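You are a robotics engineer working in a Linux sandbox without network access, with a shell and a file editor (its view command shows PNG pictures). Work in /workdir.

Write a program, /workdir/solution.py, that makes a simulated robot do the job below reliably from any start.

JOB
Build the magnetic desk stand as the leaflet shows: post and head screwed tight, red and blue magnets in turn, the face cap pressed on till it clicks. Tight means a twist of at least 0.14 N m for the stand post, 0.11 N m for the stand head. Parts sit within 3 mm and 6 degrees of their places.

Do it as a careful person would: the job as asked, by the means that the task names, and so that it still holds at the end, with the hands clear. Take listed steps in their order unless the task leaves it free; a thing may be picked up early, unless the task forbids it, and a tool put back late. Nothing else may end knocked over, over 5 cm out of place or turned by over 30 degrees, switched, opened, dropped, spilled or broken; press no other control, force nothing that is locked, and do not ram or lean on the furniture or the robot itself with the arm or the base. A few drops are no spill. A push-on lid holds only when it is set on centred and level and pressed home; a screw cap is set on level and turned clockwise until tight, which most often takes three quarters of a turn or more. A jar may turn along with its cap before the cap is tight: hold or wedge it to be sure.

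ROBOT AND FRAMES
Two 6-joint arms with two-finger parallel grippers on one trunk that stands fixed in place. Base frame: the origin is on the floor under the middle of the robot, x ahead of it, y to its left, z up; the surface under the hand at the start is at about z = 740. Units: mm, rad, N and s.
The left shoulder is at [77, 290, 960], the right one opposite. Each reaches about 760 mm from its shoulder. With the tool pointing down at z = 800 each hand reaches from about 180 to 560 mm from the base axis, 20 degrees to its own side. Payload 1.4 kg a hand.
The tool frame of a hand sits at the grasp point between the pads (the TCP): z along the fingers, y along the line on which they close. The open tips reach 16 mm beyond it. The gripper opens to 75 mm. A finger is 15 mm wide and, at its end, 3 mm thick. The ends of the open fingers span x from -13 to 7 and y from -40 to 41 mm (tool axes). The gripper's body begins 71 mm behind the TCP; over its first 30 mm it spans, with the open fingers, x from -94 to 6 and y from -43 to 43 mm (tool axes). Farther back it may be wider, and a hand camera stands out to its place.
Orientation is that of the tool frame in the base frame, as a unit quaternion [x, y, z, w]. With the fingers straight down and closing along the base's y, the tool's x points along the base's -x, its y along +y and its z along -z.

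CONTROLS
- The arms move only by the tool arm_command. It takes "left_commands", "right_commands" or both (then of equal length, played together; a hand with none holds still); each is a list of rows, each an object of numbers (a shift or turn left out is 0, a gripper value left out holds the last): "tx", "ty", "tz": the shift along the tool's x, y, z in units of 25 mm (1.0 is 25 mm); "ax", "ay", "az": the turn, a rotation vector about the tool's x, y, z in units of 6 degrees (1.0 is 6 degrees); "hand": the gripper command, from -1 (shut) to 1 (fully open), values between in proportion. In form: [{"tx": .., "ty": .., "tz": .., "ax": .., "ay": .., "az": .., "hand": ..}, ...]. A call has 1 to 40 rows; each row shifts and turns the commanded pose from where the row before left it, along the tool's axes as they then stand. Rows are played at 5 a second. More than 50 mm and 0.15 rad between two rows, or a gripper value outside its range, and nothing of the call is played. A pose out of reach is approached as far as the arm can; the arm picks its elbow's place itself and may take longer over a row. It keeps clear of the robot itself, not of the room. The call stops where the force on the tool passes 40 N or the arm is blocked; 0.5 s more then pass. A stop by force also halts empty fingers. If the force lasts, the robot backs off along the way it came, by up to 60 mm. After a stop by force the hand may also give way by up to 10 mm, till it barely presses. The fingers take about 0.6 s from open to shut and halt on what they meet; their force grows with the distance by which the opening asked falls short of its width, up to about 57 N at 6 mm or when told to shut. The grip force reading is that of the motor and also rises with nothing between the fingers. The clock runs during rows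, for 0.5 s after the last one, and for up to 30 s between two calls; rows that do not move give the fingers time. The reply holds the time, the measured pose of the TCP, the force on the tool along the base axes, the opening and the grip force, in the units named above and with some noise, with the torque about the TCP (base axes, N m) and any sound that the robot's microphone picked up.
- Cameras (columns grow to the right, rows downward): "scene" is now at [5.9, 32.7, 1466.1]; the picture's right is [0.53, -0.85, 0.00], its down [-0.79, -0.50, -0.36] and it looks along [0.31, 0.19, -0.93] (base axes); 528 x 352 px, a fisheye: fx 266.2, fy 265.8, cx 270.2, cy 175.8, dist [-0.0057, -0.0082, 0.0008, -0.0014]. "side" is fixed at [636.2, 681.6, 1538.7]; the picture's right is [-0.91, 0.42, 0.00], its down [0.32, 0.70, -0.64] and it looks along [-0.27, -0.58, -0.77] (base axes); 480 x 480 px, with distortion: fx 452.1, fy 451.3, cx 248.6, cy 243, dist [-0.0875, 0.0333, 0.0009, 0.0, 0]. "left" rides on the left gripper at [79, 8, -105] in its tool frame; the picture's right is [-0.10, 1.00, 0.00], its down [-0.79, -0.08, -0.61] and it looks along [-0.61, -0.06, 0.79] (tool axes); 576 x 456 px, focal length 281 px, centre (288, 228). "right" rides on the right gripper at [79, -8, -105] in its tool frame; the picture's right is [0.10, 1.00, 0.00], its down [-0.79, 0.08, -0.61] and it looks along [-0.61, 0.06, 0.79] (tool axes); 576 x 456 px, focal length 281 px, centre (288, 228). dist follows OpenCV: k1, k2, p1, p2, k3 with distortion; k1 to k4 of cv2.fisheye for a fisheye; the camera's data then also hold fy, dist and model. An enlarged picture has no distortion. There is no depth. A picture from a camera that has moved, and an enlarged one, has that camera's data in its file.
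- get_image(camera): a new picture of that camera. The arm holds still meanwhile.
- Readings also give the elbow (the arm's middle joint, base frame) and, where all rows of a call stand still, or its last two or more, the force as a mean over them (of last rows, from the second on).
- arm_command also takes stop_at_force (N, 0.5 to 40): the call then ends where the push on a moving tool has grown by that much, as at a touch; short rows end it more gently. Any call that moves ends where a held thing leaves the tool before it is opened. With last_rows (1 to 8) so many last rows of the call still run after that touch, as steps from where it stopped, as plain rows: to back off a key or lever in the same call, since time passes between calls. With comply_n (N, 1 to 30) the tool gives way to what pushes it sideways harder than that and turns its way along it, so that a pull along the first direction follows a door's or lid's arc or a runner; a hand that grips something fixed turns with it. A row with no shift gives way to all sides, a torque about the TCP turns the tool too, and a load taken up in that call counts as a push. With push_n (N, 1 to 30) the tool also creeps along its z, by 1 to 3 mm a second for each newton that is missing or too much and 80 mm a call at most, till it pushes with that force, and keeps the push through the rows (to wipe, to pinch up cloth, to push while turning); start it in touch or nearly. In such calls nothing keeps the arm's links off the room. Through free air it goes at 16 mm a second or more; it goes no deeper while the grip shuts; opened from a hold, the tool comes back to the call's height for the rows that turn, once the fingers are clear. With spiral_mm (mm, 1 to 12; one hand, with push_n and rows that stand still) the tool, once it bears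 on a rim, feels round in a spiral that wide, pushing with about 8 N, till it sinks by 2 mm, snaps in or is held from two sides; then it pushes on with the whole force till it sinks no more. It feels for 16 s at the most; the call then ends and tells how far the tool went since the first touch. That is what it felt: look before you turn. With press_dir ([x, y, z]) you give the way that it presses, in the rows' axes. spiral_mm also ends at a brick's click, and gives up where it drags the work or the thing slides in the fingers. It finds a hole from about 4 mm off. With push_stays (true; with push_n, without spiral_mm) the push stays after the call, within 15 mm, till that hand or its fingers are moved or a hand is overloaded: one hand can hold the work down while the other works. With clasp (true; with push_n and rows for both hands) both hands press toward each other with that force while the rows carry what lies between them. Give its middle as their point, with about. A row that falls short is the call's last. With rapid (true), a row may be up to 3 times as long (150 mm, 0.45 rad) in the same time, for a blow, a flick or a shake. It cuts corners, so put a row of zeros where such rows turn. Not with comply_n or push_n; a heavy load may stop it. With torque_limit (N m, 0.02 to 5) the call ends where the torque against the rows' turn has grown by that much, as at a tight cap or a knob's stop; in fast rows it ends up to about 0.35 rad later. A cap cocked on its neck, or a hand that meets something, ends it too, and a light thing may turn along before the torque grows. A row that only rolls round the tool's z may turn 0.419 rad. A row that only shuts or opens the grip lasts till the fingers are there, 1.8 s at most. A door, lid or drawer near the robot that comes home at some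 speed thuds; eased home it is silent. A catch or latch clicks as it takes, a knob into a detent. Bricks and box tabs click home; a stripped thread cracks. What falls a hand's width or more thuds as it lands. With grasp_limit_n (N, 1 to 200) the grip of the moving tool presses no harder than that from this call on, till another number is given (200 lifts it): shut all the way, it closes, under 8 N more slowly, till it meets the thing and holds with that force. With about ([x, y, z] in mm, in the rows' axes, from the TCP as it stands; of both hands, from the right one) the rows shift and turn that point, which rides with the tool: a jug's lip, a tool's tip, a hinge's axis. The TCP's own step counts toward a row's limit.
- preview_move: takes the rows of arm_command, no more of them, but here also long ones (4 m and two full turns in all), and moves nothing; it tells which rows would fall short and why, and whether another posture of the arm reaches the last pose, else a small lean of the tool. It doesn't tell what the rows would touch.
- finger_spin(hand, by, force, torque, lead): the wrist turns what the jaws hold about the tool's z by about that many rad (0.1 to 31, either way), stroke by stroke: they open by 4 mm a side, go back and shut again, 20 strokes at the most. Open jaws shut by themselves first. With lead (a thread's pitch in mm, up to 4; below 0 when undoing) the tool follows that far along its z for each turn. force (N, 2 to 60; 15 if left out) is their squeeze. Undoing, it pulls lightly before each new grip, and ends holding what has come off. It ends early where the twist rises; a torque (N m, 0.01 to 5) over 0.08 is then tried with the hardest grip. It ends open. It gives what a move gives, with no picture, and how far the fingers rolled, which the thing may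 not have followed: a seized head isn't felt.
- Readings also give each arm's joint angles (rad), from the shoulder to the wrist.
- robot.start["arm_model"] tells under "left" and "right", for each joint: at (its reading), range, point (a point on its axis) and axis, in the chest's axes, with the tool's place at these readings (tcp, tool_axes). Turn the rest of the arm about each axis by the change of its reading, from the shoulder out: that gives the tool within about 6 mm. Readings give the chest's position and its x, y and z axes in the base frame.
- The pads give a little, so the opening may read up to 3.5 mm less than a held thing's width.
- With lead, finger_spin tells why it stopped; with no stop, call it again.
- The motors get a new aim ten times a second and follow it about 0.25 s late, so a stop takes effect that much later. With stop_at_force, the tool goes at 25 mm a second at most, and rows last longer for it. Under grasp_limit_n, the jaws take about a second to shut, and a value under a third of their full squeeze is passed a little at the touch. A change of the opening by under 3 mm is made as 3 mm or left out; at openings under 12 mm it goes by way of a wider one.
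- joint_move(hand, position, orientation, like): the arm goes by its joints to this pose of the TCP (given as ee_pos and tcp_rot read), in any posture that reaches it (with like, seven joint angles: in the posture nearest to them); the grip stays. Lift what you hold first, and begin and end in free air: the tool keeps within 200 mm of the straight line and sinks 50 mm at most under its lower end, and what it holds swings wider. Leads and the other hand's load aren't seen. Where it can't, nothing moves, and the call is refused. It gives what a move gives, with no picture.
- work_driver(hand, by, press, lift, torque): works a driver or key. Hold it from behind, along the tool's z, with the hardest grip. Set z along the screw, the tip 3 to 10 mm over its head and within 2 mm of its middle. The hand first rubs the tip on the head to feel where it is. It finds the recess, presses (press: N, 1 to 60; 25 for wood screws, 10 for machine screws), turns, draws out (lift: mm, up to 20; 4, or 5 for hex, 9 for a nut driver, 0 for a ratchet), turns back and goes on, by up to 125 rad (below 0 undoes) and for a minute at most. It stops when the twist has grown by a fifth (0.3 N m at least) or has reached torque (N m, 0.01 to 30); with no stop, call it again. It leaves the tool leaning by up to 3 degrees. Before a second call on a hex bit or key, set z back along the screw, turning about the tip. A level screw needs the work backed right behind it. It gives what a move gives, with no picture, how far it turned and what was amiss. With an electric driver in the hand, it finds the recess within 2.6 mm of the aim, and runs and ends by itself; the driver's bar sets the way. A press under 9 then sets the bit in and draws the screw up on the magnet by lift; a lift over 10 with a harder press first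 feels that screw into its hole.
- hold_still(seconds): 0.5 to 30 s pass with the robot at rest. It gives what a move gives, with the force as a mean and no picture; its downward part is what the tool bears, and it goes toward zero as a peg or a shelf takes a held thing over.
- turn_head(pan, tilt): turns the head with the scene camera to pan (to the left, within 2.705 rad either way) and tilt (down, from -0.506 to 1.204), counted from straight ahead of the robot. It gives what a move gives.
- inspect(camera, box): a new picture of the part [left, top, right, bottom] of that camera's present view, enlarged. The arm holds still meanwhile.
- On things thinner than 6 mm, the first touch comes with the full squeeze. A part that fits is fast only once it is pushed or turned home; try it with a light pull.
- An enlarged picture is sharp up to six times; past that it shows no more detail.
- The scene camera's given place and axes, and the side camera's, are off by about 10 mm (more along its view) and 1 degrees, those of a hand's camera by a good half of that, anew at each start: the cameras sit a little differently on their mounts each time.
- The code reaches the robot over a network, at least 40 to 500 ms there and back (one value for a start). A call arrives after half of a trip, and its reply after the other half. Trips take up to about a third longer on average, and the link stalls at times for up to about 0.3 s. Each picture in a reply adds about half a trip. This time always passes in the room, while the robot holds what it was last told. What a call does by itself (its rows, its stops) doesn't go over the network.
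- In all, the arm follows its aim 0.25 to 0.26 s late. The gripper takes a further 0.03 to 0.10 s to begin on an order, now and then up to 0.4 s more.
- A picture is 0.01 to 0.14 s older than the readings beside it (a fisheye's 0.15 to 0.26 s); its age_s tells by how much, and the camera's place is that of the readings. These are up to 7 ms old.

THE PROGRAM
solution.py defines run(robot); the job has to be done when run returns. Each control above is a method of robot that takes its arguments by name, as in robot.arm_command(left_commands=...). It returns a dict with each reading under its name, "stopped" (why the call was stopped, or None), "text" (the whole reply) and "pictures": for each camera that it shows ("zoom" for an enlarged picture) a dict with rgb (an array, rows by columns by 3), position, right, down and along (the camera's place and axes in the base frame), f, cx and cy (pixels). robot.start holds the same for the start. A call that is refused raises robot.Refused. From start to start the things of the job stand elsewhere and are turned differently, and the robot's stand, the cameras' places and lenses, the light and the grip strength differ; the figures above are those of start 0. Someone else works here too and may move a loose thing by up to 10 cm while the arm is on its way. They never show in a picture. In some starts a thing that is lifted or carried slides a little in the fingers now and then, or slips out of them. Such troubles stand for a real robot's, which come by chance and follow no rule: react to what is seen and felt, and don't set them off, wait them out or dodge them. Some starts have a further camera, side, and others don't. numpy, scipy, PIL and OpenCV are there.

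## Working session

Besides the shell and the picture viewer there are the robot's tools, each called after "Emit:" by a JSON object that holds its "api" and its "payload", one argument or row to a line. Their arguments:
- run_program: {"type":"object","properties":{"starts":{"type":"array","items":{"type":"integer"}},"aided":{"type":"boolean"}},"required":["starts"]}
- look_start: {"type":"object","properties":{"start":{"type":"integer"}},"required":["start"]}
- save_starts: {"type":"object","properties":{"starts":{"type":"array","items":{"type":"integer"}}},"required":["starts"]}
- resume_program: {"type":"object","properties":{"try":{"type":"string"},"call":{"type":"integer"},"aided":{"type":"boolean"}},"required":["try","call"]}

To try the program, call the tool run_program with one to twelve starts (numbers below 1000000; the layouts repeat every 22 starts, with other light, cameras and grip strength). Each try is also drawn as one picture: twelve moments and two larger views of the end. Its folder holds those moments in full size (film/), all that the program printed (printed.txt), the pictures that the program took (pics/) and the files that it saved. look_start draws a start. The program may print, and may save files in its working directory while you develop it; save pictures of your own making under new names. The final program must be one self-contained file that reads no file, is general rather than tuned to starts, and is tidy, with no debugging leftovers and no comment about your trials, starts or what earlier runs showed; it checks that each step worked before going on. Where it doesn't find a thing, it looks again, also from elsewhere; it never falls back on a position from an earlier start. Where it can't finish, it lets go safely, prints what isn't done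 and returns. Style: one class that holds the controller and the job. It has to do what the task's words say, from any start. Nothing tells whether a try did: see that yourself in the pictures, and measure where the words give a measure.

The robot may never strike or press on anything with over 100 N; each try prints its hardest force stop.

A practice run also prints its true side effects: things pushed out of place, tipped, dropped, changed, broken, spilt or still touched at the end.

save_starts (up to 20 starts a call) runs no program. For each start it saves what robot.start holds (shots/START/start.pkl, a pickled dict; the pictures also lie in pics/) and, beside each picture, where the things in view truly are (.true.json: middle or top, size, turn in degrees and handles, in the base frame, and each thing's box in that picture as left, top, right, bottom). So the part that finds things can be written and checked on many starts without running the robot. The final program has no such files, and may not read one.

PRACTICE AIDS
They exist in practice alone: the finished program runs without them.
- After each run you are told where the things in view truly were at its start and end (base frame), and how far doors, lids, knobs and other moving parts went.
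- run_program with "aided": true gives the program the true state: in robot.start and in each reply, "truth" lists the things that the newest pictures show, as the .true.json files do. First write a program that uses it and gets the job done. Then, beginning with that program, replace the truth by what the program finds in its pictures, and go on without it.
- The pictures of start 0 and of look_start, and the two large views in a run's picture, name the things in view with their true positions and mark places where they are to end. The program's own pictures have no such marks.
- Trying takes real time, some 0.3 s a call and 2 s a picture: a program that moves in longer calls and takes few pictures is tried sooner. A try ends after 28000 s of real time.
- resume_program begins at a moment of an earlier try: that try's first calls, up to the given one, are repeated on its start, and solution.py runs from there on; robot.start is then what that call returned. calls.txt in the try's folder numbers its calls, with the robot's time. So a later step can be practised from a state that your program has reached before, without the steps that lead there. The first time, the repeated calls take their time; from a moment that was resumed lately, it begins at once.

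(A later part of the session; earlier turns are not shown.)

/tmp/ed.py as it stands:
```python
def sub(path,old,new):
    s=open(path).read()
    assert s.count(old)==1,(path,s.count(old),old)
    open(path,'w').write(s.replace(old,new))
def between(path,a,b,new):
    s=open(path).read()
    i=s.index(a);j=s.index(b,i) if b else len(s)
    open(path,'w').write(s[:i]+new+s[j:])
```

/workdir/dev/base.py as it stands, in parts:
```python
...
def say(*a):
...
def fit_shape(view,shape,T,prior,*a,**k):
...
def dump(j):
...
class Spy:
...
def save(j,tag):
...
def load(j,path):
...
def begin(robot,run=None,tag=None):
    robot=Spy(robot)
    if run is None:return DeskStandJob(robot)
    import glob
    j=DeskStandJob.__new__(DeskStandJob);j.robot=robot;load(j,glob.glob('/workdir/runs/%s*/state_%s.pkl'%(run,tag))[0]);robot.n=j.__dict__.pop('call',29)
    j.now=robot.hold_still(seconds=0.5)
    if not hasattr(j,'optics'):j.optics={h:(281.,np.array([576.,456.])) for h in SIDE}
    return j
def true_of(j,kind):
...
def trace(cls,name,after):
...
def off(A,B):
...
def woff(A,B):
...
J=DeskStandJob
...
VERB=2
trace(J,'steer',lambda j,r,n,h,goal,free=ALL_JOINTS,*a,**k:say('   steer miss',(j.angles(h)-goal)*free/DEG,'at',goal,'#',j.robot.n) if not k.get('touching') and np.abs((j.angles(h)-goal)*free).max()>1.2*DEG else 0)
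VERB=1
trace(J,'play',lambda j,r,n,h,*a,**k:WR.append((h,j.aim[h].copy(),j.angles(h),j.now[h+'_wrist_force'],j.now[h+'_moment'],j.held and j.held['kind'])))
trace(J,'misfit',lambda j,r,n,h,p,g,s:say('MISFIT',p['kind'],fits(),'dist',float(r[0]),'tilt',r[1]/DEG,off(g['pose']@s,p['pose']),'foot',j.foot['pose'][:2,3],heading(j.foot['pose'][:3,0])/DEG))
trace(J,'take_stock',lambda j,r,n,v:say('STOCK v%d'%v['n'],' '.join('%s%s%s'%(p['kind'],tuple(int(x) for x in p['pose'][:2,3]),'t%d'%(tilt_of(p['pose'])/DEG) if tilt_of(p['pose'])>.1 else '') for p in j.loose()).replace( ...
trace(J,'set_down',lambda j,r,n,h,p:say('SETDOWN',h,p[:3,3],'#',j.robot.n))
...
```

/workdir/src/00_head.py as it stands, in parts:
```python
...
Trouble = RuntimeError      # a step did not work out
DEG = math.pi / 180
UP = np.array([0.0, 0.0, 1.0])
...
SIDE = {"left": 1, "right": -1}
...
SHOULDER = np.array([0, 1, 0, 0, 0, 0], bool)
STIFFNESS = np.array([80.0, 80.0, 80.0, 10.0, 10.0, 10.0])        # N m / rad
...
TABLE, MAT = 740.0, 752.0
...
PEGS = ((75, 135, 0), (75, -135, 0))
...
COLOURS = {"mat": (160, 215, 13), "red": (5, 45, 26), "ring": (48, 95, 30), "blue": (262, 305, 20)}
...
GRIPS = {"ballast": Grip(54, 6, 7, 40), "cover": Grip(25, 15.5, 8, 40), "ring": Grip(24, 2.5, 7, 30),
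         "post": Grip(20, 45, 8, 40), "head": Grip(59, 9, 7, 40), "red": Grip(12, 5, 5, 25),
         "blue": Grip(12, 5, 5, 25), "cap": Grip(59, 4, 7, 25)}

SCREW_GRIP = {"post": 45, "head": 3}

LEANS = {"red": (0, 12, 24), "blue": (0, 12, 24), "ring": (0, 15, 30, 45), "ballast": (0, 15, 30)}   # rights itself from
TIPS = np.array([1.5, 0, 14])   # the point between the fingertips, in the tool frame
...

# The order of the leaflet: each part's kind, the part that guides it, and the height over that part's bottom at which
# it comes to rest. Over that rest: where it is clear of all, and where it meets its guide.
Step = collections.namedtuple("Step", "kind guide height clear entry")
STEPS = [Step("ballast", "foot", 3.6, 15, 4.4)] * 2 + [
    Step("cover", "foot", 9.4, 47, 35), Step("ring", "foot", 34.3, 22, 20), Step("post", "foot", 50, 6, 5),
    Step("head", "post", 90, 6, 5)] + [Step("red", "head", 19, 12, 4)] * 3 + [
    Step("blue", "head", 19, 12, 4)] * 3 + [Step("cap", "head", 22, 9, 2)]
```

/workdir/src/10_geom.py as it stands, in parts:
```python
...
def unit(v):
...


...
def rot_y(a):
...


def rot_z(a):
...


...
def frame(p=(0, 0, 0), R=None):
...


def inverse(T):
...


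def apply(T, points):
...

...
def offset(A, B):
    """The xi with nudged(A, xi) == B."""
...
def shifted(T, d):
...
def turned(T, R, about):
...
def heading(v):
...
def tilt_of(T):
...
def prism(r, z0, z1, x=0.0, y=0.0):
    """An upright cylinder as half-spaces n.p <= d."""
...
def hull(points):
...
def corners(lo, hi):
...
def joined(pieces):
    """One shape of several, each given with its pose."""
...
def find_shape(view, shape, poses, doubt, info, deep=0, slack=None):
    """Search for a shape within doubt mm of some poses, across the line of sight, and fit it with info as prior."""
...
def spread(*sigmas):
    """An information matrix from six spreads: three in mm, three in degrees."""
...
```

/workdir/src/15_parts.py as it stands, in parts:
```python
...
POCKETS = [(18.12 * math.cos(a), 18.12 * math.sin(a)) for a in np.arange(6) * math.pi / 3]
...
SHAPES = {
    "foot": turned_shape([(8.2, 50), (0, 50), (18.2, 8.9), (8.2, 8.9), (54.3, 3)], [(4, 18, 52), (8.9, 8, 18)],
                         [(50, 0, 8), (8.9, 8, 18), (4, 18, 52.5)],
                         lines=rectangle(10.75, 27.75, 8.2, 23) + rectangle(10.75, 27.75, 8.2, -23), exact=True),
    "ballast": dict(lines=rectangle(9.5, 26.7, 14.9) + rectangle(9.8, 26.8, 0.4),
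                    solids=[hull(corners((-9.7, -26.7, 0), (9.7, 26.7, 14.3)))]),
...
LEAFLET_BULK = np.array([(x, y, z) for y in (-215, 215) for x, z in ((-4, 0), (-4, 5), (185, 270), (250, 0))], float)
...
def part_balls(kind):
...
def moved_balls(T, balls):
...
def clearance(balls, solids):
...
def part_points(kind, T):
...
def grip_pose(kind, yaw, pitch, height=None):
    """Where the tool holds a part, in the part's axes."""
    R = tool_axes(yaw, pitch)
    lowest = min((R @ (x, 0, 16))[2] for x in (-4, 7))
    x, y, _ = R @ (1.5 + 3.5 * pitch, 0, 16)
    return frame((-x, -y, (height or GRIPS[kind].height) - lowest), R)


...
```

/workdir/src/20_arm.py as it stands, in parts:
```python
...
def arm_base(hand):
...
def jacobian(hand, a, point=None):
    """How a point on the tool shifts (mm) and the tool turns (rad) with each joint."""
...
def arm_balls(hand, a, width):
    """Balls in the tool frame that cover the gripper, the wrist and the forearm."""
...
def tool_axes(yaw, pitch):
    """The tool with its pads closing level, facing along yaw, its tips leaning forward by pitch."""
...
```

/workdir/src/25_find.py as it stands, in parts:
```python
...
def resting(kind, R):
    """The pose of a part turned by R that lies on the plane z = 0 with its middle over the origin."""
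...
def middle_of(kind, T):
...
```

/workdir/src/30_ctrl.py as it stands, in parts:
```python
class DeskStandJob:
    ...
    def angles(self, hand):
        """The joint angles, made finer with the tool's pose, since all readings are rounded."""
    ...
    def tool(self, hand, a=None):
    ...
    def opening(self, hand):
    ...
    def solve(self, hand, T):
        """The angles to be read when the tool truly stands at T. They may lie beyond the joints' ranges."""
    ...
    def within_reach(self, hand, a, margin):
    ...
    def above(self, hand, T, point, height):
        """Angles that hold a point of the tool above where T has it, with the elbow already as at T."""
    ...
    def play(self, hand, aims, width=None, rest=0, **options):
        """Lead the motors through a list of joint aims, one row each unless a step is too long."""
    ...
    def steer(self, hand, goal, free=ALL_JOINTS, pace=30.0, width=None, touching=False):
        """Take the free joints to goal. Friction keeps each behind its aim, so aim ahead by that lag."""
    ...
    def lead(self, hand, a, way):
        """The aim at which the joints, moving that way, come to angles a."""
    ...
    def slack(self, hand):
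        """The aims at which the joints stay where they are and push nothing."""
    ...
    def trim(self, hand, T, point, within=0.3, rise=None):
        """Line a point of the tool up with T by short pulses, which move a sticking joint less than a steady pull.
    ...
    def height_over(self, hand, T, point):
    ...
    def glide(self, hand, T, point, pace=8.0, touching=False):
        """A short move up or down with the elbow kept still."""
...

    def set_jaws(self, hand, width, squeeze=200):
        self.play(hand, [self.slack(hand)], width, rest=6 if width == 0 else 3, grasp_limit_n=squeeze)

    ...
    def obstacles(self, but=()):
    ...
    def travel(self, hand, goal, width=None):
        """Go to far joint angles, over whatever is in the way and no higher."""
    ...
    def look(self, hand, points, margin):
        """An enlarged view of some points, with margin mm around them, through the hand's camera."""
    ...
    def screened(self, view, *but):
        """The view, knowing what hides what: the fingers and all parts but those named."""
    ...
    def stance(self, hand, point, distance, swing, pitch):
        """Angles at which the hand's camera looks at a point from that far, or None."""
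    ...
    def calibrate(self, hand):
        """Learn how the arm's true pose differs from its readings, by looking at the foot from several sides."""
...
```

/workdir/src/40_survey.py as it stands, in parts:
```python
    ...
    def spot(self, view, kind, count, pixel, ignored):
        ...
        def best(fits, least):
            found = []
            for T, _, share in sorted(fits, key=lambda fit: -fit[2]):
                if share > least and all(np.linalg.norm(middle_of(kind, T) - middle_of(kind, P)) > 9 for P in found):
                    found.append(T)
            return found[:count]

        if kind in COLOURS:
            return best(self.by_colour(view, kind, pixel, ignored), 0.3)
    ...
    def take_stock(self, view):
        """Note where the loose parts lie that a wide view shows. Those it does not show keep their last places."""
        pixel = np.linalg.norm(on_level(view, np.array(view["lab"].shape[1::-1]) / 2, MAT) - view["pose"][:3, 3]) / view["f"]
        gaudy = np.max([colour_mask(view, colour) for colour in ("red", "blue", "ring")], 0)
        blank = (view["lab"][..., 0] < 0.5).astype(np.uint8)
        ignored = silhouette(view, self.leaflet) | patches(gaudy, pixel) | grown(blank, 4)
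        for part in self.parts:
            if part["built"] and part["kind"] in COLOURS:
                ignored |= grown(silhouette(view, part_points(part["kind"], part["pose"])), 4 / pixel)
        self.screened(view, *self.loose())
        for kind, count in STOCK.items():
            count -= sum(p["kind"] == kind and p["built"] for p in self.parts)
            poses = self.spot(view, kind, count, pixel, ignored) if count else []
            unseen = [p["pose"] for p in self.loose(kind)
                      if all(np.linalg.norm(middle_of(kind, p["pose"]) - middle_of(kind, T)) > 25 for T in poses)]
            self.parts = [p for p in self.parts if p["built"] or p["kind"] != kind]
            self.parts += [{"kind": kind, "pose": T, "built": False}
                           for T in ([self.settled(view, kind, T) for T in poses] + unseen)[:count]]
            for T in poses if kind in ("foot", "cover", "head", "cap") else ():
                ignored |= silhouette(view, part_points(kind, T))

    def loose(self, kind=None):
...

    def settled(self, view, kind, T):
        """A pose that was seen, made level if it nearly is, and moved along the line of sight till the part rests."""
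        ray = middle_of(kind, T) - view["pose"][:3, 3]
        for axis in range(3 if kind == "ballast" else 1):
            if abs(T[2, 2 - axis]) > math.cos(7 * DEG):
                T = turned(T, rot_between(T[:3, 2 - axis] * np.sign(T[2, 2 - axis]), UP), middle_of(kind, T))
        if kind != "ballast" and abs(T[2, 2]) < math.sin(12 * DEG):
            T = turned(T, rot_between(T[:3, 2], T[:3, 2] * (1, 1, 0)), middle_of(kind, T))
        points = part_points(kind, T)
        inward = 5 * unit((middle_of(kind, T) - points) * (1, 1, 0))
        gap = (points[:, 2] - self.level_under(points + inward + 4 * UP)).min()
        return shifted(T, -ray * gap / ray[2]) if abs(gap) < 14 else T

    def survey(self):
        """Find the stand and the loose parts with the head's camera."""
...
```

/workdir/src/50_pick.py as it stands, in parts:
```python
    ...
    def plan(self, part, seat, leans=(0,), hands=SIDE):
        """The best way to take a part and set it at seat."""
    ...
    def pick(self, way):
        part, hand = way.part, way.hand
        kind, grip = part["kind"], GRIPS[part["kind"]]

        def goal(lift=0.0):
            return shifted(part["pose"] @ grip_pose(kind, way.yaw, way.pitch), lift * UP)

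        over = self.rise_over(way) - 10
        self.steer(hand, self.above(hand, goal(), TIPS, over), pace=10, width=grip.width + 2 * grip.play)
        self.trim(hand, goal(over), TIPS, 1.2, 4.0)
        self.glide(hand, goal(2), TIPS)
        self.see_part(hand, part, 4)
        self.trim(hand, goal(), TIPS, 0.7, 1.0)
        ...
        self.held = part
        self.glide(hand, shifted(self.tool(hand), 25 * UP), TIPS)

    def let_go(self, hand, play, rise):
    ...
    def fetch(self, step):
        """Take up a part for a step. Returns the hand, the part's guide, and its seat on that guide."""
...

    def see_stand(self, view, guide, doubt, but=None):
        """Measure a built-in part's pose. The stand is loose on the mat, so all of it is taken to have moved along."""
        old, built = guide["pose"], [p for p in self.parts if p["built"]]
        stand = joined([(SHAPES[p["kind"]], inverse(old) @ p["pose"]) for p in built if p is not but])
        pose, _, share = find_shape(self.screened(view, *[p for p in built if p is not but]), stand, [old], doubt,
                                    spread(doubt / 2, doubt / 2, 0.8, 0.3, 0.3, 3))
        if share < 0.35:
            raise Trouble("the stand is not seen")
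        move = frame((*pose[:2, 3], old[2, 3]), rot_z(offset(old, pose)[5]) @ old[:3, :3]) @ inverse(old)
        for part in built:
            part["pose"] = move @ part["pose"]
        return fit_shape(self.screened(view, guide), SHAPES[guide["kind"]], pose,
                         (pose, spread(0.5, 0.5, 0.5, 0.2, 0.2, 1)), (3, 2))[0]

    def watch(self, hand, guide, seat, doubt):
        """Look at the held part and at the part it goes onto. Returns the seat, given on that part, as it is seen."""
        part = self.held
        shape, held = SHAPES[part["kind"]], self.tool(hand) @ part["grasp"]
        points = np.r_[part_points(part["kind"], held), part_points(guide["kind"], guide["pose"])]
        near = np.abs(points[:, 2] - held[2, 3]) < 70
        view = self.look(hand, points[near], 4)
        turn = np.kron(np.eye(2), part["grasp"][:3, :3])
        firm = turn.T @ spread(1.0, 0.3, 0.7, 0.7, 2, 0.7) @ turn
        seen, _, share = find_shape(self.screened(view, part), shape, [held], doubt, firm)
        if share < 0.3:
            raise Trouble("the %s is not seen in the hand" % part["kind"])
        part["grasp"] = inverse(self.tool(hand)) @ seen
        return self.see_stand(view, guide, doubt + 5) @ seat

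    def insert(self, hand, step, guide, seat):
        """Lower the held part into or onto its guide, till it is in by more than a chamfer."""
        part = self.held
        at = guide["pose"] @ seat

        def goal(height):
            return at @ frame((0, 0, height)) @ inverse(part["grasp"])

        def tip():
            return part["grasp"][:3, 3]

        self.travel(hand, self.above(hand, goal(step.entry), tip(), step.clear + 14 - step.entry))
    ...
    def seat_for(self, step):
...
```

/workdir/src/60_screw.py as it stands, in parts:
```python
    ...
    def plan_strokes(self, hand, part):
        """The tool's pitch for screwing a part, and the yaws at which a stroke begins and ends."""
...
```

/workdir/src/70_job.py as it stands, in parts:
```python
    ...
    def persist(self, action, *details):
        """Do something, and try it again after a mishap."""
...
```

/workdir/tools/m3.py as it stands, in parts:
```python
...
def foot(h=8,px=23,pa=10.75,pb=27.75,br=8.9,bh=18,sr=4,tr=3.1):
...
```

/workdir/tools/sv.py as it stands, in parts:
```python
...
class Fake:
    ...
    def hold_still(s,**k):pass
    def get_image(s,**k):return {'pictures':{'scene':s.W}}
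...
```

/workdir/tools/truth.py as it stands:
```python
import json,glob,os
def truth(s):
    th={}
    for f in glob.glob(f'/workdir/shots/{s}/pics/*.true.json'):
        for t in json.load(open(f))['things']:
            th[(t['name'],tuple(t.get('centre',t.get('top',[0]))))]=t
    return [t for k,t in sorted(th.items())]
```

```bash
cd /workdir && cat > tools/plan.py <<'E'
import sys,time;sys.path.insert(0,'/workdir/tools')
from vis import *
exec(compile(''.join(open(f).read() for f in sorted(glob.glob('/workdir/src/[3-8]*.py'))),'ctrl','exec'))
KIND={'stand foot':'foot','ballast weight':'ballast','foot cover':'cover','trim ring':'ring','stand post':'post','stand head':'head','red magnet':'red','blue magnet':'blue','face cap':'cap'}
class R:pass
def job(n):
    r=R();r.start=pickle.load(open('shots/%d/start.pkl'%n,'rb'));j=DeskStandJob(r);j.out={'left'}
    for t in truth(n):
        c=np.array(t['centre'])
        if 'pallet' in t['name']:j.pallet=frame((c[0],c[1],MAT))
        if t['name'] in KIND:
            k=KIND[t['name']];yaw=t['yaw']*DEG+(math.pi/2 if k in('ballast','foot') else 0)
            T=frame((c[0],c[1],t['foot_top_z'][0]),rot_z(yaw))
            if 5<t['tilt']<175:T=shifted(resting(k,rot_z(yaw)@rot_y(90*DEG if t['tilt']>80 else 0)),(c[0],c[1],TABLE if k in COLOURS or k=='head' else MAT))
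            j.parts.append(dict(kind=k,pose=T,built=k=='foot'))
    j.foot=next(p for p in j.parts if p['kind']=='foot')
    boxes=(((-210,-900,-300),(700,900,-12)),((-150,-350,-12),(150,350,0)))
    j.bench=[hull(apply(j.pallet,corners(*b))) for b in boxes]+[prism(4,MAT,MAT+11,*apply(j.pallet,p)[:2]) for p in PEGS]
    j.leaflet=apply(j.pallet@frame((215,30,-12)),LEAFLET_BULK);j.bench.append(hull(j.leaflet))
    return j
if __name__=='__main__':
  for n in map(int,sys.argv[1:]):
    j=job(n);out=[];t0=time.time()
    for step in STEPS:
        g,seat=j.seat_for(step)
        ws=[j.plan(p,g['pose']@seat) for p in j.loose(step.kind)]
        if not ws:out.append(step.kind+' MISSING');continue
        w=min(ws,key=lambda w:w.cost);p=w.part
        out.append('%s %s'%(step.kind[:3],'%s%d c%.0f'%(w.hand[0],round(w.pitch/DEG),w.cost) if w.hand else 'INF')+(str((p['pose'][:2,3]-j.foot['pose'][:2,3]).astype(int)) if w.cost>30 else ''))
        if w.hand:j.out={w.hand}
        p['built']=True;p['pose']=g['pose']@seat
        if step.kind in SCREW_GRIP:
            p['pose']=shifted(p['pose'],-5.7*UP)
            if step.kind=='head':p['pose']=p['pose']@frame(R=rot_z(n*17*DEG))
            out.append('/'.join('%d:%d'%(round(x[0]/DEG),round((x[1]-x[2])/DEG)) for x in [j.plan_strokes(h,p)[-3:] for h in SIDE]))
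    print(n,j.foot['pose'][:2,3].astype(int),'%.0fs'%(time.time()-t0),' | '.join(out),flush=True)
E
(python3 tools/plan.py 0 1 2 3 4 5 6 7 8 9 10 > /tmp/p1.txt 2>&1 &  python3 tools/plan.py 11 12 13 14 15 16 17 18 19 20 21 > /tmp/p2.txt 2>&1; wait); cat /tmp/p1.txt /tmp/p2.txt
```

```text
0 [480  50] 27s bal l10 c8 | bal l10 c8 | cov l10 c4 | rin l10 c9 | pos l10 c0 | 10:160/35:130 | hea r25 c4 | 20:140/45:130 | red l20 c13 | red r30 c17 | red l30 c20 | blu l15 c28 | blu l20 c31[ -43 -158] | blu r25 c33[-140 -266] | cap r30 c8
1 [480 100] 12s bal l10 c8 | bal l10 c8 | cov l10 c5 | rin l10 c9 | pos l10 c0 | 10:160/50:120 | hea l30 c5 | 15:160/55:120 | red l15 c11 | red l25 c14 | red l25 c14 | blu l20 c29 | blu l20 c30[ -47 -208] | blu r35 c35[  -2 -224] | cap r35 c11
2 [430 100] 18s bal l10 c8 | bal l10 c8 | cov l10 c4 | rin l10 c9 | pos l10 c0 | 10:160/35:130 | hea l10 c2 | 10:160/45:130 | red l10 c11 | red l20 c12 | red l5 c13 | blu l15 c29 | blu l15 c28 | blu r30 c32[-183   45] | cap r25 c7
3 [480   0] 14s bal l20 c10 | bal l10 c9 | cov l15 c5 | rin l15 c9 | pos l15 c1 | 25:150/25:150 | hea r20 c2 | 35:140/35:140 | red r25 c14 | red l30 c17 | red r30 c20 | blu r25 c31[-145   34] | blu l25 c31[ -49 -132] | blu r30 c36[-140 -266] | cap r20 c5
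4 [480  50] 13s bal l10 c8 | bal l10 c8 | cov l10 c4 | rin l10 c9 | pos l10 c0 | 10:160/35:130 | hea r25 c4 | 20:140/45:130 | red l15 c12 | red l25 c14 | red r25 c17 | blu r30 c31[-110 -153] | blu l30 c32[-140 -266] | blu r30 c40[ 75 -48] | cap r30 c8
5 [430  50] 16s bal l10 c8 | bal l10 c9 | cov l10 c5 | rin l10 c9 | pos l10 c0 | 10:160/20:150 | hea l20 c1 | 10:160/30:140 | red l10 c11 | red r15 c13 | red INF[-203   80] | blu r20 c29 | blu l15 c30 | blu l25 c31[-140 -266] | cap r20 c5
6 [580 100] 11s bal l25 c12 | bal l20 c9 | cov l20 c7 | rin l20 c11 | pos l25 c3 | 35:120/55:80 | hea l35 c9 | 50:130/55:70 | red l30 c16 | red l40 c22 | red INF[-200   50] | blu l30 c39[-140 -266] | blu r50 c54[  95 -192] | blu INF[-196  -61] | cap r50 c20
7 [480  50] 15s bal l10 c8 | bal l10 c8 | cov l10 c4 | rin l10 c9 | pos l10 c0 | 10:160/35:130 | hea r25 c4 | 20:140/45:130 | red l15 c13 | red r25 c15 | red r30 c16 | blu l15 c31[-174  -11] | blu r30 c32[-106 -251] | blu l30 c32[-140 -266] | cap r30 c9
8 [430 150] 20s bal l10 c8 | bal l10 c8 | cov l10 c4 | rin l10 c9 | pos l10 c0 | 10:160/50:120 | hea l15 c0 | 10:160/55:120 | red l10 c11 | red l10 c11 | red l25 c14 | blu l15 c30 | blu l15 c31[ -83 -182] | blu l15 c28 | cap r35 c10
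9 [430  50] 18s bal l10 c8 | bal l10 c9 | cov l10 c5 | rin l10 c9 | pos l10 c0 | 10:160/20:150 | hea r20 c2 | 10:160/30:140 | red r20 c12 | red r20 c12 | red r25 c14 | blu l15 c29 | blu r20 c32[-183 -152] | blu l25 c32[-140 -266] | cap r20 c5
10 [380  50] 16s bal l10 c8 | bal l5 c9 | cov l10 c5 | rin l5 c9 | pos l10 c0 | 10:160/10:160 | hea l20 c1 | 10:160/20:150 | red l10 c11 | red l10 c12 | red r15 c13 | blu l15 c29 | blu r15 c30 | blu l20 c32[-140 -266] | cap r15 c4
11 [430   0] 27s bal l10 c9 | bal l10 c9 | cov l10 c5 | rin l10 c9 | pos l10 c0 | 10:160/10:160 | hea l15 c0 | 20:150/20:150 | red l10 c11 | red l15 c12 | red r15 c13 | blu l15 c29 | blu r20 c33[ -33 -246] | blu r15 c30 | cap r15 c1
12 [530   0] 10s bal l30 c13 | bal l20 c10 | cov l20 c7 | rin l25 c11 | pos l25 c3 | 35:120/35:120 | hea r30 c6 | 50:130/50:130 | red r25 c14 | red r30 c16 | red l30 c17 | blu r30 c34[-140 -266] | blu l35 c37[-144 -229] | blu INF[-200   21] | cap r30 c7
13 [530 100] 9s bal l15 c8 | bal l10 c8 | cov l15 c5 | rin l15 c9 | pos l15 c0 | 20:150/50:100 | hea l20 c1 | 30:140/55:100 | red l30 c18 | red l45 c26 | red l45 c27 | blu l25 c31[ -44 -158] | blu l25 c31[-140 -266] | blu l45 c64[127 -71] | cap r40 c16
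14 [430   0] 11s bal l10 c9 | bal l10 c9 | cov l10 c4 | rin l10 c9 | pos l10 c0 | 10:160/10:160 | hea r15 c1 | 20:150/20:150 | red r10 c11 | red r15 c11 | red r15 c11 | blu r15 c28 | blu l35 c35[-140 -266] | blu INF[-204  -63] | cap r15 c4
15 [430   0] 12s bal l10 c9 | bal l10 c9 | cov l10 c4 | rin l10 c9 | pos l10 c0 | 10:160/10:160 | hea r15 c1 | 20:150/20:150 | red r10 c11 | red r20 c12 | red l20 c14 | blu r15 c29 | blu r15 c35[-140 -266] | blu INF[-202 -205] | cap r15 c3
16 [380   0] 16s bal l10 c9 | bal l10 c10 | cov l10 c5 | rin l5 c9 | pos l10 c0 | 10:160/10:160 | hea r10 c1 | 10:160/10:160 | red r10 c11 | red r10 c11 | red r10 c11 | blu r15 c28 | blu r15 c29 | blu l30 c32[-140 -266] | cap r10 c4
17 [430 100] 17s bal l10 c8 | bal l10 c8 | cov l10 c5 | rin l10 c9 | pos l10 c0 | 10:160/35:130 | hea l15 c0 | 10:160/45:130 | red l15 c11 | red l20 c12 | red r25 c15 | blu l15 c32[-132 -135] | blu l15 c29 | blu l10 c30 | cap r25 c8
18 [430   0] 15s bal l10 c9 | bal l10 c9 | cov l10 c5 | rin l10 c9 | pos l10 c0 | 10:160/10:160 | hea r15 c1 | 20:150/20:150 | red r15 c11 | red r15 c12 | red r10 c11 | blu l15 c32[-187 -149] | blu r15 c31[-140 -266] | blu l15 c29 | cap r15 c4
19 [480 100] 16s bal l10 c8 | bal l10 c8 | cov l10 c5 | rin l10 c9 | pos l10 c0 | 10:160/50:120 | hea l30 c5 | 15:160/55:120 | red l15 c12 | red l25 c14 | red r30 c17 | blu l15 c30[-100 -159] | blu l15 c32[-176  -18] | blu l20 c30 | cap r35 c12
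20 [530   0] 12s bal l30 c13 | bal l20 c10 | cov l20 c7 | rin l25 c11 | pos l25 c3 | 35:120/35:120 | hea l30 c5 | 50:130/50:130 | red r30 c18 | red r30 c16 | red r45 c34[84 -4] | blu l30 c34[-171  -30] | blu r30 c33[  97 -116] | blu r30 c32[-140 -266] | cap r30 c8
21 [530 -50] 14s bal r20 c12 | bal r25 c12 | cov l30 c10 | rin l30 c14 | pos l30 c5 | 50:120/35:140 | hea r25 c4 | 55:120/35:130 | red r30 c16 | red r25 c14 | red r20 c13 | blu r30 c39[ -43 -151] | blu r25 c33[-140 -266] | blu r25 c31[ 22 -80] | cap r25 c6
```

```bash
cd /workdir && python3 - <<'E'
import sys;sys.path.insert(0,'/tmp')
from ed import *
H='src/00_head.py'
sub(H,'''SCREW_GRIP = {"post": 45, "head": 3}
''','''HEAD_RIM = 16.7           # the height at which the pads meet the head

# What is screwed: the fingertips' height on it, its height on its guide when home, and the twist (N m) to give it.
Screw = collections.namedtuple("Screw", "height home twist")
SCREWS = {"post": Screw(45, 44.3, 0.22), "head": Screw(6, 84.3, 0.18)}
LEAD = 1.4                # mm a turn
''')
sub('src/15_parts.py','''    R = tool_axes(yaw, pitch)
    lowest = min((R @ (x, 0, 16))[2] for x in (-4, 7))
    x, y, _ = R @ (1.5 + 3.5 * pitch, 0, 16)
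    return frame((-x, -y, (height or GRIPS[kind].height) - lowest), R)
''','''    R, height = tool_axes(yaw, pitch), GRIPS[kind].height if height is None else height
    lowest = min((R @ (x, 0, 16))[2] for x in (-4, 7))
    x, y, _ = R @ (1.5 + 3.5 * pitch, 0, 16)
    ahead = (HEAD_RIM - height - 2) * math.tan(pitch - 20 * DEG) if kind == "head" else 0
    return frame(rot_z(yaw) @ (ahead, 0, height - lowest) - (x, y, 0), R)
''')
P='src/50_pick.py'
between(P,'    def see_stand(',None,'''    def see_stand(self, view, guide, doubt, but=None):
        """Measure a built-in part's pose. The stand is loose on the mat, so all of it is taken to have moved along."""
        old, shown = guide["pose"], [p for p in self.built() if p is not but]
        stand = joined([(SHAPES[p["kind"]], inverse(old) @ p["pose"]) for p in shown])
        firm = spread(doubt / 2, doubt / 2, 0.8, 0.3, 0.3, 3)
        pose, _, share = find_shape(self.screened(view, *shown), stand, [old], doubt, firm)
        if share < (0.7 if guide["kind"] == "head" else 0.45):
            turns = [pose @ frame(R=rot_z(a * DEG)) for a in range(-25, 31, 5)]
            other, _, more = find_shape(view, stand, turns, doubt + 8, firm)
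            pose, share = (other, more) if more > share + 0.08 else (pose, share)
        if share < 0.35:
            raise Trouble("the stand is not seen")
        move = frame((*pose[:2, 3], old[2, 3]), rot_z(offset(old, pose)[5]) @ old[:3, :3]) @ inverse(old)
        for part in self.built():
            part["pose"] = move @ part["pose"]
        return fit_shape(self.screened(view, guide), SHAPES[guide["kind"]], pose,
                         (pose, spread(0.5, 0.5, 0.5, 0.2, 0.2, 1)), (3, 2))[0]

    def watch(self, hand, guide, seat, doubt):
        """Look at the held part and at the part it goes onto. Returns the seat, given on that part, as it is seen."""
        part = self.held
        shape, held = SHAPES[part["kind"]], self.tool(hand) @ part["grasp"]
        points = np.r_[part_points(part["kind"], held), part_points(guide["kind"], guide["pose"])]
        view = self.screened(self.look(hand, points[np.abs(points[:, 2] - held[2, 3]) < 70], 4), part)
        turn = np.kron(np.eye(2), part["grasp"][:3, :3])
        seen, _, share = find_shape(view, shape, [held], doubt, turn.T @ spread(1.0, 0.3, 0.7, 0.7, 2, 0.7) @ turn)
        slid, _, more = find_shape(view, shape, [held], 8, turn.T @ spread(4, 0.3, 4, 1, 8, 1) @ turn, deep=6)
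        if max(share, more) < 0.35:
            raise Trouble("the %s is not seen in the hand" % part["kind"])
        part["grasp"] = inverse(self.tool(hand)) @ (slid if more > share + 0.08 else seen)
        return self.see_stand(view, guide, doubt + 5) @ seat

    def insert(self, hand, step, guide, seat):
        """Lower the held part into or onto its guide, till it is in by more than a chamfer."""
        part = self.held
        at = guide["pose"] @ seat

        def goal(height, aside=0.0):
            away = unit((at[:3, 3] - (self.tool(hand) @ self.lens[hand])[:3, 3]) * (1, 1, 0))
            return shifted(at @ frame((0, 0, height)) @ inverse(part["grasp"]), aside * away)

        def tip():
            return part["grasp"][:3, 3]

        self.travel(hand, self.above(hand, goal(step.entry), tip(), step.clear + 14 - step.entry))
        at = self.watch(hand, guide, seat, 6)
        stood = guide["pose"][:3, 3]
        for aside in (0, 0, 1, -1, 2, -2):      # the camera judges distance least well
            self.glide(hand, goal(step.hover), tip())
            self.trim(hand, goal(step.entry), tip(), 0.6)
            at = self.watch(hand, guide, seat, 2)
            self.trim(hand, goal(step.entry - 0.5, aside), tip(), 0.25)
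            self.sink(hand, self.height_over(hand, goal(step.entry - 9), tip()))
            at = self.watch(hand, guide, seat, 2)
            if self.height_over(hand, goal(step.entry), tip()) < -min(2.3, step.entry - 1.5):
                return at
            self.glide(hand, shifted(self.tool(hand), 22 * UP), TIPS)
            if np.linalg.norm(guide["pose"][:3, 3] - stood) > 8:
                break
        raise Trouble("the %s does not go in" % part["kind"])

    def seat_for(self, step):
        count = len(self.built(step.kind))
        x, y = 0, 0
        if step.kind == "ballast":
            x = (23, -23)[count]
        elif step.kind in ("red", "blue"):
            x, y = POCKETS[2 * count + (step.kind == "blue")]
        return self.built(step.guide)[0], frame((x, y, step.height))

    def sits(self, hand, part, guide, seat, within=2.0):
        """Tell whether a part that was let go has come to lie in its seat."""
        kind, shape = part["kind"], SHAPES[part["kind"]]
        part["pose"] = guide["pose"] @ seat
        points = np.r_[part_points(kind, part["pose"]), part_points(guide["kind"], guide["pose"])]
        view = self.look(hand, points[np.abs(points[:, 2] - part["pose"][2, 3]) < 70], 6)
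        at = self.see_stand(view, guide, 7, part) @ seat
        poses = [at @ frame((0, 0, rise)) for rise in (0, 3, 6, 9)]
        fits = [fit_shape(self.screened(view, part), shape, T, (T, spread(1, 1, 1.5, 2, 2, 5)), (7, 5, 3, 2)) for T in poses]
        seen, _, share = max(fits, key=lambda fit: fit[2] + 0.04 * (fit is fits[0]))
        part["pose"] = guide["pose"] @ seat @ inverse(at) @ seen
        miss, ray = seen[:3, 3] - at[:3, 3], unit(at[:3, 3] - view["pose"][:3, 3])
        return share > 0.4 and np.linalg.norm(miss - 0.7 * ray * (miss @ ray)) < within and tilt_of(inverse(at) @ seen) < 5 * DEG

    def confirm(self, hand, part, guide, seat, within=2.0):
        """Make sure that a part is in its seat; if it does not seem so, look again from other sides."""
        for swing in (None, 35, -35):
            a = swing and self.stance(hand, (guide["pose"] @ seat)[:3, 3], 170, swing * DEG, 15 * DEG)
            if a is not None:
                self.travel(hand, a, 60)
            if self.sits(hand, part, guide, seat, within):
                return
        raise Trouble("the %s does not sit right" % part["kind"])

    def place(self, step):
        hand, guide, seat = self.fetch(step)
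        part = self.held
        at = self.insert(hand, step, guide, seat)
        self.glide(hand, at @ frame((0, 0, -3)) @ inverse(part["grasp"]), part["grasp"][:3, 3], 4, touching=True)
        self.let_go(hand, 4, 25)
        self.confirm(hand, part, guide, seat, 2 if step.kind in COLOURS else 2.6)
        part["built"] = True
''')
sub(P,'''        self.glide(hand, shifted(self.tool(hand), 25 * UP), TIPS)
''','''        on_stand = np.linalg.norm((part["pose"] - self.foot["pose"])[:2, 3]) < 30
        self.glide(hand, shifted(self.tool(hand), (60 if on_stand else 25) * UP), TIPS)
''')
between(H,'# The order of the leaflet',None,'''# The order of the leaflet: each part's kind, the part that guides it, and the height over that part's bottom at which
# it comes to rest. Over that rest: where it is clear of all, where it is lined up, and where it meets its guide.
Step = collections.namedtuple("Step", "kind guide height clear hover entry")
STEPS = ([Step("ballast", "foot", 3.6, 9, 10, 4.4)] * 2 +
         [Step("cover", "foot", 9.4, 47, 41, 35), Step("ring", "foot", 34.3, 22, 26, 20),
          Step("post", "foot", 50, 6, 11, 5), Step("head", "post", 90, 6, 11, 5)] +
         [Step("red", "head", 19, 12, 10, 4)] * 3 + [Step("blue", "head", 19, 12, 10, 4)] * 3 +
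         [Step("cap", "head", 22, 9, 13, 2)])
''')
sub('src/30_ctrl.py','''    def set_jaws(''','''    def sink(self, hand, depth):
        """Lower the tool by the shoulder alone, so that the other joints stay as they were trimmed."""
        a = self.angles(hand)
        self.steer(hand, a - SHOULDER * depth / jacobian(hand, a)[2, 1], SHOULDER, 3, touching=True)

    def set_jaws(''')
S='src/40_survey.py'
sub(S,'''    def settled(''','''    def built(self, kind=None):
        return [p for p in self.parts if p["built"] and kind in (None, p["kind"])]

    def settled(''')
sub(S,'''            found = []
            for T, _, share in sorted(fits, key=lambda fit: -fit[2]):
                if share > least and all(np.linalg.norm(middle_of(kind, T) - middle_of(kind, P)) > 9 for P in found):
                    found.append(T)
''','''            found = []
            for T, _, share in sorted(fits, key=lambda fit: -fit[2]):
                apart = [np.linalg.norm(middle_of(kind, T) - middle_of(kind, P)) for P in found]
                apart += [np.linalg.norm(middle_of(kind, T) - middle_of(kind, p["pose"])) / 2 for p in self.built(kind)]
                if share > least and min(apart, default=99) > 9:
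                    found.append(T)
''')
sub(S,'count -= sum(p["kind"] == kind and p["built"] for p in self.parts)','count -= len(self.built(kind))')
open('src/60_screw.py','w').write('''
    # ------------------------------------------------------------ screwing and pressing

    def pressing(self, hand, a, point, push):
        """The extra aim with which the joints press a point down with push newtons."""
        return -push * jacobian(hand, a, point)[2] / 1000 / STIFFNESS

    def twist(self, hand, axis, count=1):
        """The torque (N m) against a clockwise turn about an upright axis, as a mean of some readings."""
        total = 0
        for k in range(count):
            if k:
                self.now = self.robot.hold_still(seconds=0.5)
            lever = (self.tool(hand)[:3, 3] - axis) / 1000
            total += self.now[hand + "_moment"][2] + np.cross(lever, self.now[hand + "_wrist_force"])[2]
        return total / count

    def swing(self, hand, T, axis, start, end, push=0):
        """Lead the tool about an upright axis from one angle to another, both counted from T."""
        turns = np.linspace(start, end, int(abs(end - start) / (0.07 if push else 0.12)) + 2)
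        path = np.array([self.solve(hand, turned(T, rot_z(turn), axis)) for turn in turns])
        way = np.clip(np.gradient(path, axis=0) / (abs(turns[1] - turns[0]) + 1e-9) / 0.02, -1, 1)
        self.play(hand, [self.lead(hand, a, w) + self.pressing(hand, a, axis, push) for a, w in zip(path, way)], rest=1)

    def plan_strokes(self, hand, part):
        """How good a hand is for screwing a part, its pitch, and the yaws at which a stroke begins and ends."""
        kind, place = part["kind"], frame(part["pose"][:3, 3])
        solids = self.obstacles(self.built())
        middle = heading(place[:3, 3] - arm_base(hand))
        ways = []
        for degrees in range(10, 56, 5):
            def easy(yaw):
                T = place @ grip_pose(kind, yaw, degrees * DEG, SCREWS[kind].height)
                a = self.solve(hand, T)
                return self.within_reach(hand, a, 0.2) and clearance(moved_balls(T, arm_balls(hand, a, 75)), solids) > 15

            first, last = (len(list(itertools.takewhile(easy, middle + side * np.arange(0, 81, 5) * DEG))) - 1
                           for side in (1, -1))
            worth = first + last - degrees / 2.5 + (hand in self.out) - 100 * (first + last < 8)
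            ways.append((worth, hand, degrees * DEG, middle + 5 * DEG * first, middle - 5 * DEG * last))
        return max(ways)

    def see_screw(self, hand, part, guide):
        """Measure where a part that is being screwed stands; returns that, and how high it is on its guide."""
        points = np.r_[part_points(part["kind"], part["pose"]), part_points(guide["kind"], guide["pose"])]
        view = self.look(hand, points[np.abs(points[:, 2] - part["pose"][2, 3]) < 60], 8)
        below = self.see_stand(view, guide, 10, part)
        expected = below @ inverse(guide["pose"]) @ part["pose"]
        poses = [expected @ frame(R=rot_z(a * DEG)) for a in range(0, 60 if part["kind"] == "head" else 1, 10)]
        seen, _, share = max((fit_shape(self.screened(view, part), SHAPES[part["kind"]], T,
                                        (T, spread(0.7, 0.7, 1.5, 0.5, 0.5, 10)), (9, 6, 4, 3, 2)) for T in poses),
                             key=lambda fit: fit[2])
        if share < 0.35:
            raise Trouble("the %s is not seen on the %s" % (part["kind"], guide["kind"]))
        part["pose"] = frame((*guide["pose"][:2, 3], part["pose"][2, 3]), rot_z(heading(seen[:3, 0])))
        return seen, offset(below, seen)[2]

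    def stroke(self, hand, part, guide, T, axis, span, idle):
        """Turn the gripped part clockwise by up to span. Returns how far, and whether it has come tight.

        The hand presses down so that the loose foot cannot turn along. idle gathers the twists read while the
        thread runs free, which are mostly the arm's own friction."""
        screw, turn, step = SCREWS[part["kind"]], 0.0, None
        while turn < span:
            left = part["pose"][2, 3] - guide["pose"][2, 3] - screw.home
            step = step or (span / 3 if left > 1.5 else 12 * DEG)
            self.swing(hand, T, axis, -turn, -turn - step, 10 if left > 1.5 else 20)
            part["pose"] = part["pose"] @ frame((0, 0, -min(LEAD * step / (2 * math.pi), left)), rot_z(-step))
            turn, step = turn + step + 1e-9, None
            friction, twist = np.median(idle), self.twist(hand, axis)
            if twist > friction + 0.07:
                twist = self.twist(hand, axis, 4)
            if twist > friction + screw.twist:
                return turn, True
            if twist > friction + 0.07:
                step = 3 * DEG
            else:
                idle.append(twist)
        return turn, False

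    def tighten(self, step):
        kind, (part,), (guide,) = step.kind, self.built(step.kind), self.built(step.guide)
        worth, hand, pitch, first, last = max(self.plan_strokes(hand, part) for hand in SIDE)
        if worth < -50:
            raise Trouble("no hand can turn the %s" % kind)

        def grip(pose, yaw):
            return frame(pose[:3, 3]) @ grip_pose(kind, yaw, pitch, SCREWS[kind].height)

        width, yaw, idle = min(GRIPS[kind].width + 24, 75), (first + last) / 2, [0.05]
        over = part_balls(kind)[:, 2].max() - SCREWS[kind].height + 15
        self.travel(hand, self.above(hand, grip(part["pose"], yaw), TIPS, over), width)
        seen, _ = self.see_screw(hand, part, guide)
        self.glide(hand, grip(seen, yaw), TIPS)
        for _ in range(int(7 * 2 * math.pi / (first - last))):
            self.swing(hand, grip(seen, first), seen[:3, 3], yaw - first, 0)
            seen, _ = self.see_screw(hand, part, guide)
            self.trim(hand, grip(seen, first), TIPS, 1.2, 3)
            self.set_jaws(hand, 0, 45)
            if not -4.5 < self.opening(hand) - GRIPS[kind].width < 1.5:
                raise Trouble("the fingers did not close on the %s" % kind)
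            turn, tight = self.stroke(hand, part, guide, grip(seen, first), seen[:3, 3], first - last, idle)
            yaw = first - turn
            self.play(hand, [self.slack(hand)], rest=1)
            self.set_jaws(hand, width)
            if tight:
                _, height = self.see_screw(hand, part, guide)
                self.glide(hand, shifted(self.tool(hand), over * UP), TIPS)
                if height > SCREWS[kind].home + 2.5:
                    raise Trouble("the %s has jammed on its thread" % kind)
                part["pose"][2, 3] = guide["pose"][2, 3] + SCREWS[kind].home
                return
        raise Trouble("the %s does not come tight" % kind)
''')
sub('tools/plan.py','SCREW_GRIP','SCREWS')
B='dev/base.py'
between(B,"trace(J,'misfit'","trace(J,'take_stock'",'''trace(J,'sits',lambda j,r,n,h,p,g,s,w=2:say('SITS',r,p['kind'],fits(),off(g['pose']@s,p['pose']),'foot',j.foot['pose'][:2,3],heading(j.foot['pose'][:3,0])/DEG,true_of(j,'foot')))
TW=[]
trace(J,'twist',lambda j,r,n,h,ax,c=1:TW.append('%.2f%s'%(r,'*'*(c>1))))
def _st(j,r,n,h,p,g,T,ax,span,idle):
    f=j.now[h+'_wrist_force'];e=woff(turned(T,rot_z(-r[0]),ax),j.tool(h));j.robot.get_image(camera=h) if AIDED else 0
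    say(' stroke %d'%(r[0]/DEG),r[1],' '.join(TW),'F',f,'e',e[:3].round(1),'%.1f'%(e[5]),'left %.1f'%(p['pose'][2,3]-g['pose'][2,3]-SCREWS[p['kind']].home),true_of(j,p['kind']),true_of(j,'foot'),'#',j.robot.n);TW.clear()
trace(J,'stroke',_st)
trace(J,'see_screw',lambda j,r,n,h,p,g:say(' screw',fits(),'rise',r[1]) if VERB else 0)
trace(J,'plan_strokes',lambda j,r,n,h,p:say('strokes',r[0],r[1],np.array(r[2:])/DEG))
_lg=J.let_go
def let_go(j,h,*a):
    p=j.held;say(' release',p['kind'],'z %.1f'%((j.tool(h)@p['grasp'])[2,3]-MAT),j.now[h+'_wrist_force']);_lg(j,h,*a)
J.let_go=let_go
AIDED=False
''')
sub(B,"    robot=Spy(robot)\n","    global AIDED\n    AIDED='truth' in robot.start;robot=Spy(robot)\n")
sub(B,"if not k.get('touching') and np.abs((j.angles(h)-goal)*free).max()>1.2*DEG","if not k.get('touching') and np.abs((j.angles(h)-goal)*free).max()>1.8*DEG")
E
cat > dev/t8.py <<'E'
START=int(os.getcwd().split('start')[-1])
_stroke=J.stroke
def stroke(j,hand,part,guide,T,axis,span,idle):
    r=_stroke(j,hand,part,guide,T,axis,span,idle)
    if r[1] and (START,part['kind']) in((9,'post'),(10,'head'),(16,'post'),(2,'head')):
        for k in range(25):
            j.swing(hand,T,axis,-r[0]-k*2*DEG,-r[0]-(k+1)*2*DEG,32);t=j.twist(hand,axis,3);now=j.now;j.robot.get_image(camera=hand)
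            say('ramp',k,t,now[hand+'_wrist_force'],woff(turned(T,rot_z(-r[0]),axis),j.tool(hand))[5],true_of(j,part['kind']),true_of(j,'foot'))
    return r
J.stroke=stroke
def press(j):
    part=j.built('cap')[0];hand=next(iter(j.out));guide=j.built('head')[0]
    top=part['pose'][:3,3]+16*UP;yaw=heading(top-arm_base(hand))
    for pitch in np.arange(10,56,5)*DEG:
        T=frame(top)@grip_pose('cap',yaw,pitch,0)
        if j.solve(hand,T)[2]>.85:break
    say('presspitch',pitch/DEG)
    j.travel(hand,j.above(hand,T,TIPS,15),0);j.set_jaws(hand,0,20)
    j.trim(hand,T,TIPS,.6);j.sink(hand,j.height_over(hand,T,TIPS)+2)
    a=j.angles(hand)
    for push in(3,6,10,14,18,22,26,30):
        j.play(hand,[j.lead(hand,a,SHOULDER)+j.pressing(hand,a,top,push)],rest=2);now=j.now;j.robot.get_image(camera=hand)
        say('press',push,now[hand+'_wrist_force'],woff(T,j.tool(hand)),true_of(j,'cap'))
    j.play(hand,[j.slack(hand)],rest=1);j.glide(hand,shifted(T,30*UP),TIPS)
    j.set_jaws(hand,70);j.sits(hand,part,guide,frame((0,0,19)))
_confirm=J.confirm
J.confirm=lambda j,h,p,*a:j.sits(h,p,*a) if p['kind']=='cap' else _confirm(j,h,p,*a)
def run(robot):
    j=begin(robot)
    global VERB
    try:
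        j.survey()
        j.calibrate('right');j.calibrate('left');save(j,'cal')
        for i,step in enumerate(STEPS):
            VERB=int(i>=4)
            j.persist(j.place,step)
            if step.kind in SCREWS:j.persist(j.tighten,step)
            if step.kind=='post' and START in(9,16):return
        press(j)
    finally:dump(j);say('lag',j.lag['left']/DEG,j.lag['right']/DEG,'kick',j.kick['left'].ravel()/DEG)
E
./build.sh dev/base.py dev/t8.py && python3 tools/sv.py 2 6 8 11 12 15 17 22 | cut -c1-330
```

```text
2 14 0.9+17.0s [ 9.11 13.18] 0.2 leaf [609.93  84.7 ] | foot 0.88, cover 0.74, head 0.79 t36/37, cap 0.67, ballast 0.91, ballast 0.91, post 0.72, ring 0.86, red 0.88, red 0.85, red 0.82, blue 0.86, blue 0.85, blue 0.82
6 14 0.8+11.7s [ -3.44 -12.91] 0.1 leaf [766.25 118.35] | foot 0.89, cover 0.72 t14/14, head 0.82, cap 0.66 t15/14, ballast 0.88, ballast 0.90, post 0.69, ring 0.87, red 0.88, red 0.87, red 0.78 t90/90, blue 0.91, blue 0.88, blue 0.67 t0/90
8 14 0.8+10.8s [-1.69 -6.88] -0.0 leaf [590.35 249.28] | foot 0.88, cover 0.73, head 0.83, cap 0.65 t18/17, ballast 0.93, ballast 0.93, post 0.76, ring 0.86, red 0.90, red 0.82, red 0.76, blue 0.86, blue 0.84, blue 0.82
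11 14 0.8+10.2s [ 1.24 -4.31] -0.2 leaf [595.45  32.9 ] | foot 0.87, cover 0.80, head 0.84, cap 0.72 t17/18, ballast 0.94, ballast 0.93, post 0.74, ring 0.85, red 0.82, red 0.81, red 0.78, blue 0.87, blue 0.86, blue 0.84
12 14 0.8+7.2s [ 11.89 -32.82] -0.4 leaf [711.81  42.32] | foot 0.83, cover 0.66, head 0.81, cap 0.66 t16/16, ballast 0.89, ballast 0.87, post 0.66, ring 0.88, red 0.86, red 0.85, red 0.83, blue 0.86, blue 0.86, blue 0.83 t90/90
15 14 0.8+7.5s [ 7.74 10.79] 1.1 leaf [585.55  68.11] | foot 0.86, cover 0.79, head 0.85, cap 0.71 e[-50. 112.   0.], ballast 0.93, ballast 0.92, post 0.73, ring 0.85, red 0.92, red 0.91, red 0.84, blue 0.86, blue 0.86, blue 0.76 t90/90
17 14 0.8+8.2s [ 9.95 -5.66] -0.4 leaf [603.43  47.49] | foot 0.87, cover 0.74, head 0.83, cap 0.69, ballast 0.96, ballast 0.93, post 0.73, ring 0.86, red 0.89 t0/180, red 0.84, red 0.81, blue 0.84, blue 0.83, blue 0.80
22 14 0.6+8.3s [20.13  0.51] 0.0 leaf [648.06  18.99] | foot 0.88, cover 0.71, head 0.78, cap 0.61, ballast 0.94, ballast 0.92, post 0.70, ring 0.86, red 0.90, red 0.84, red 0.83, blue 0.88, blue 0.85, blue 0.84
```

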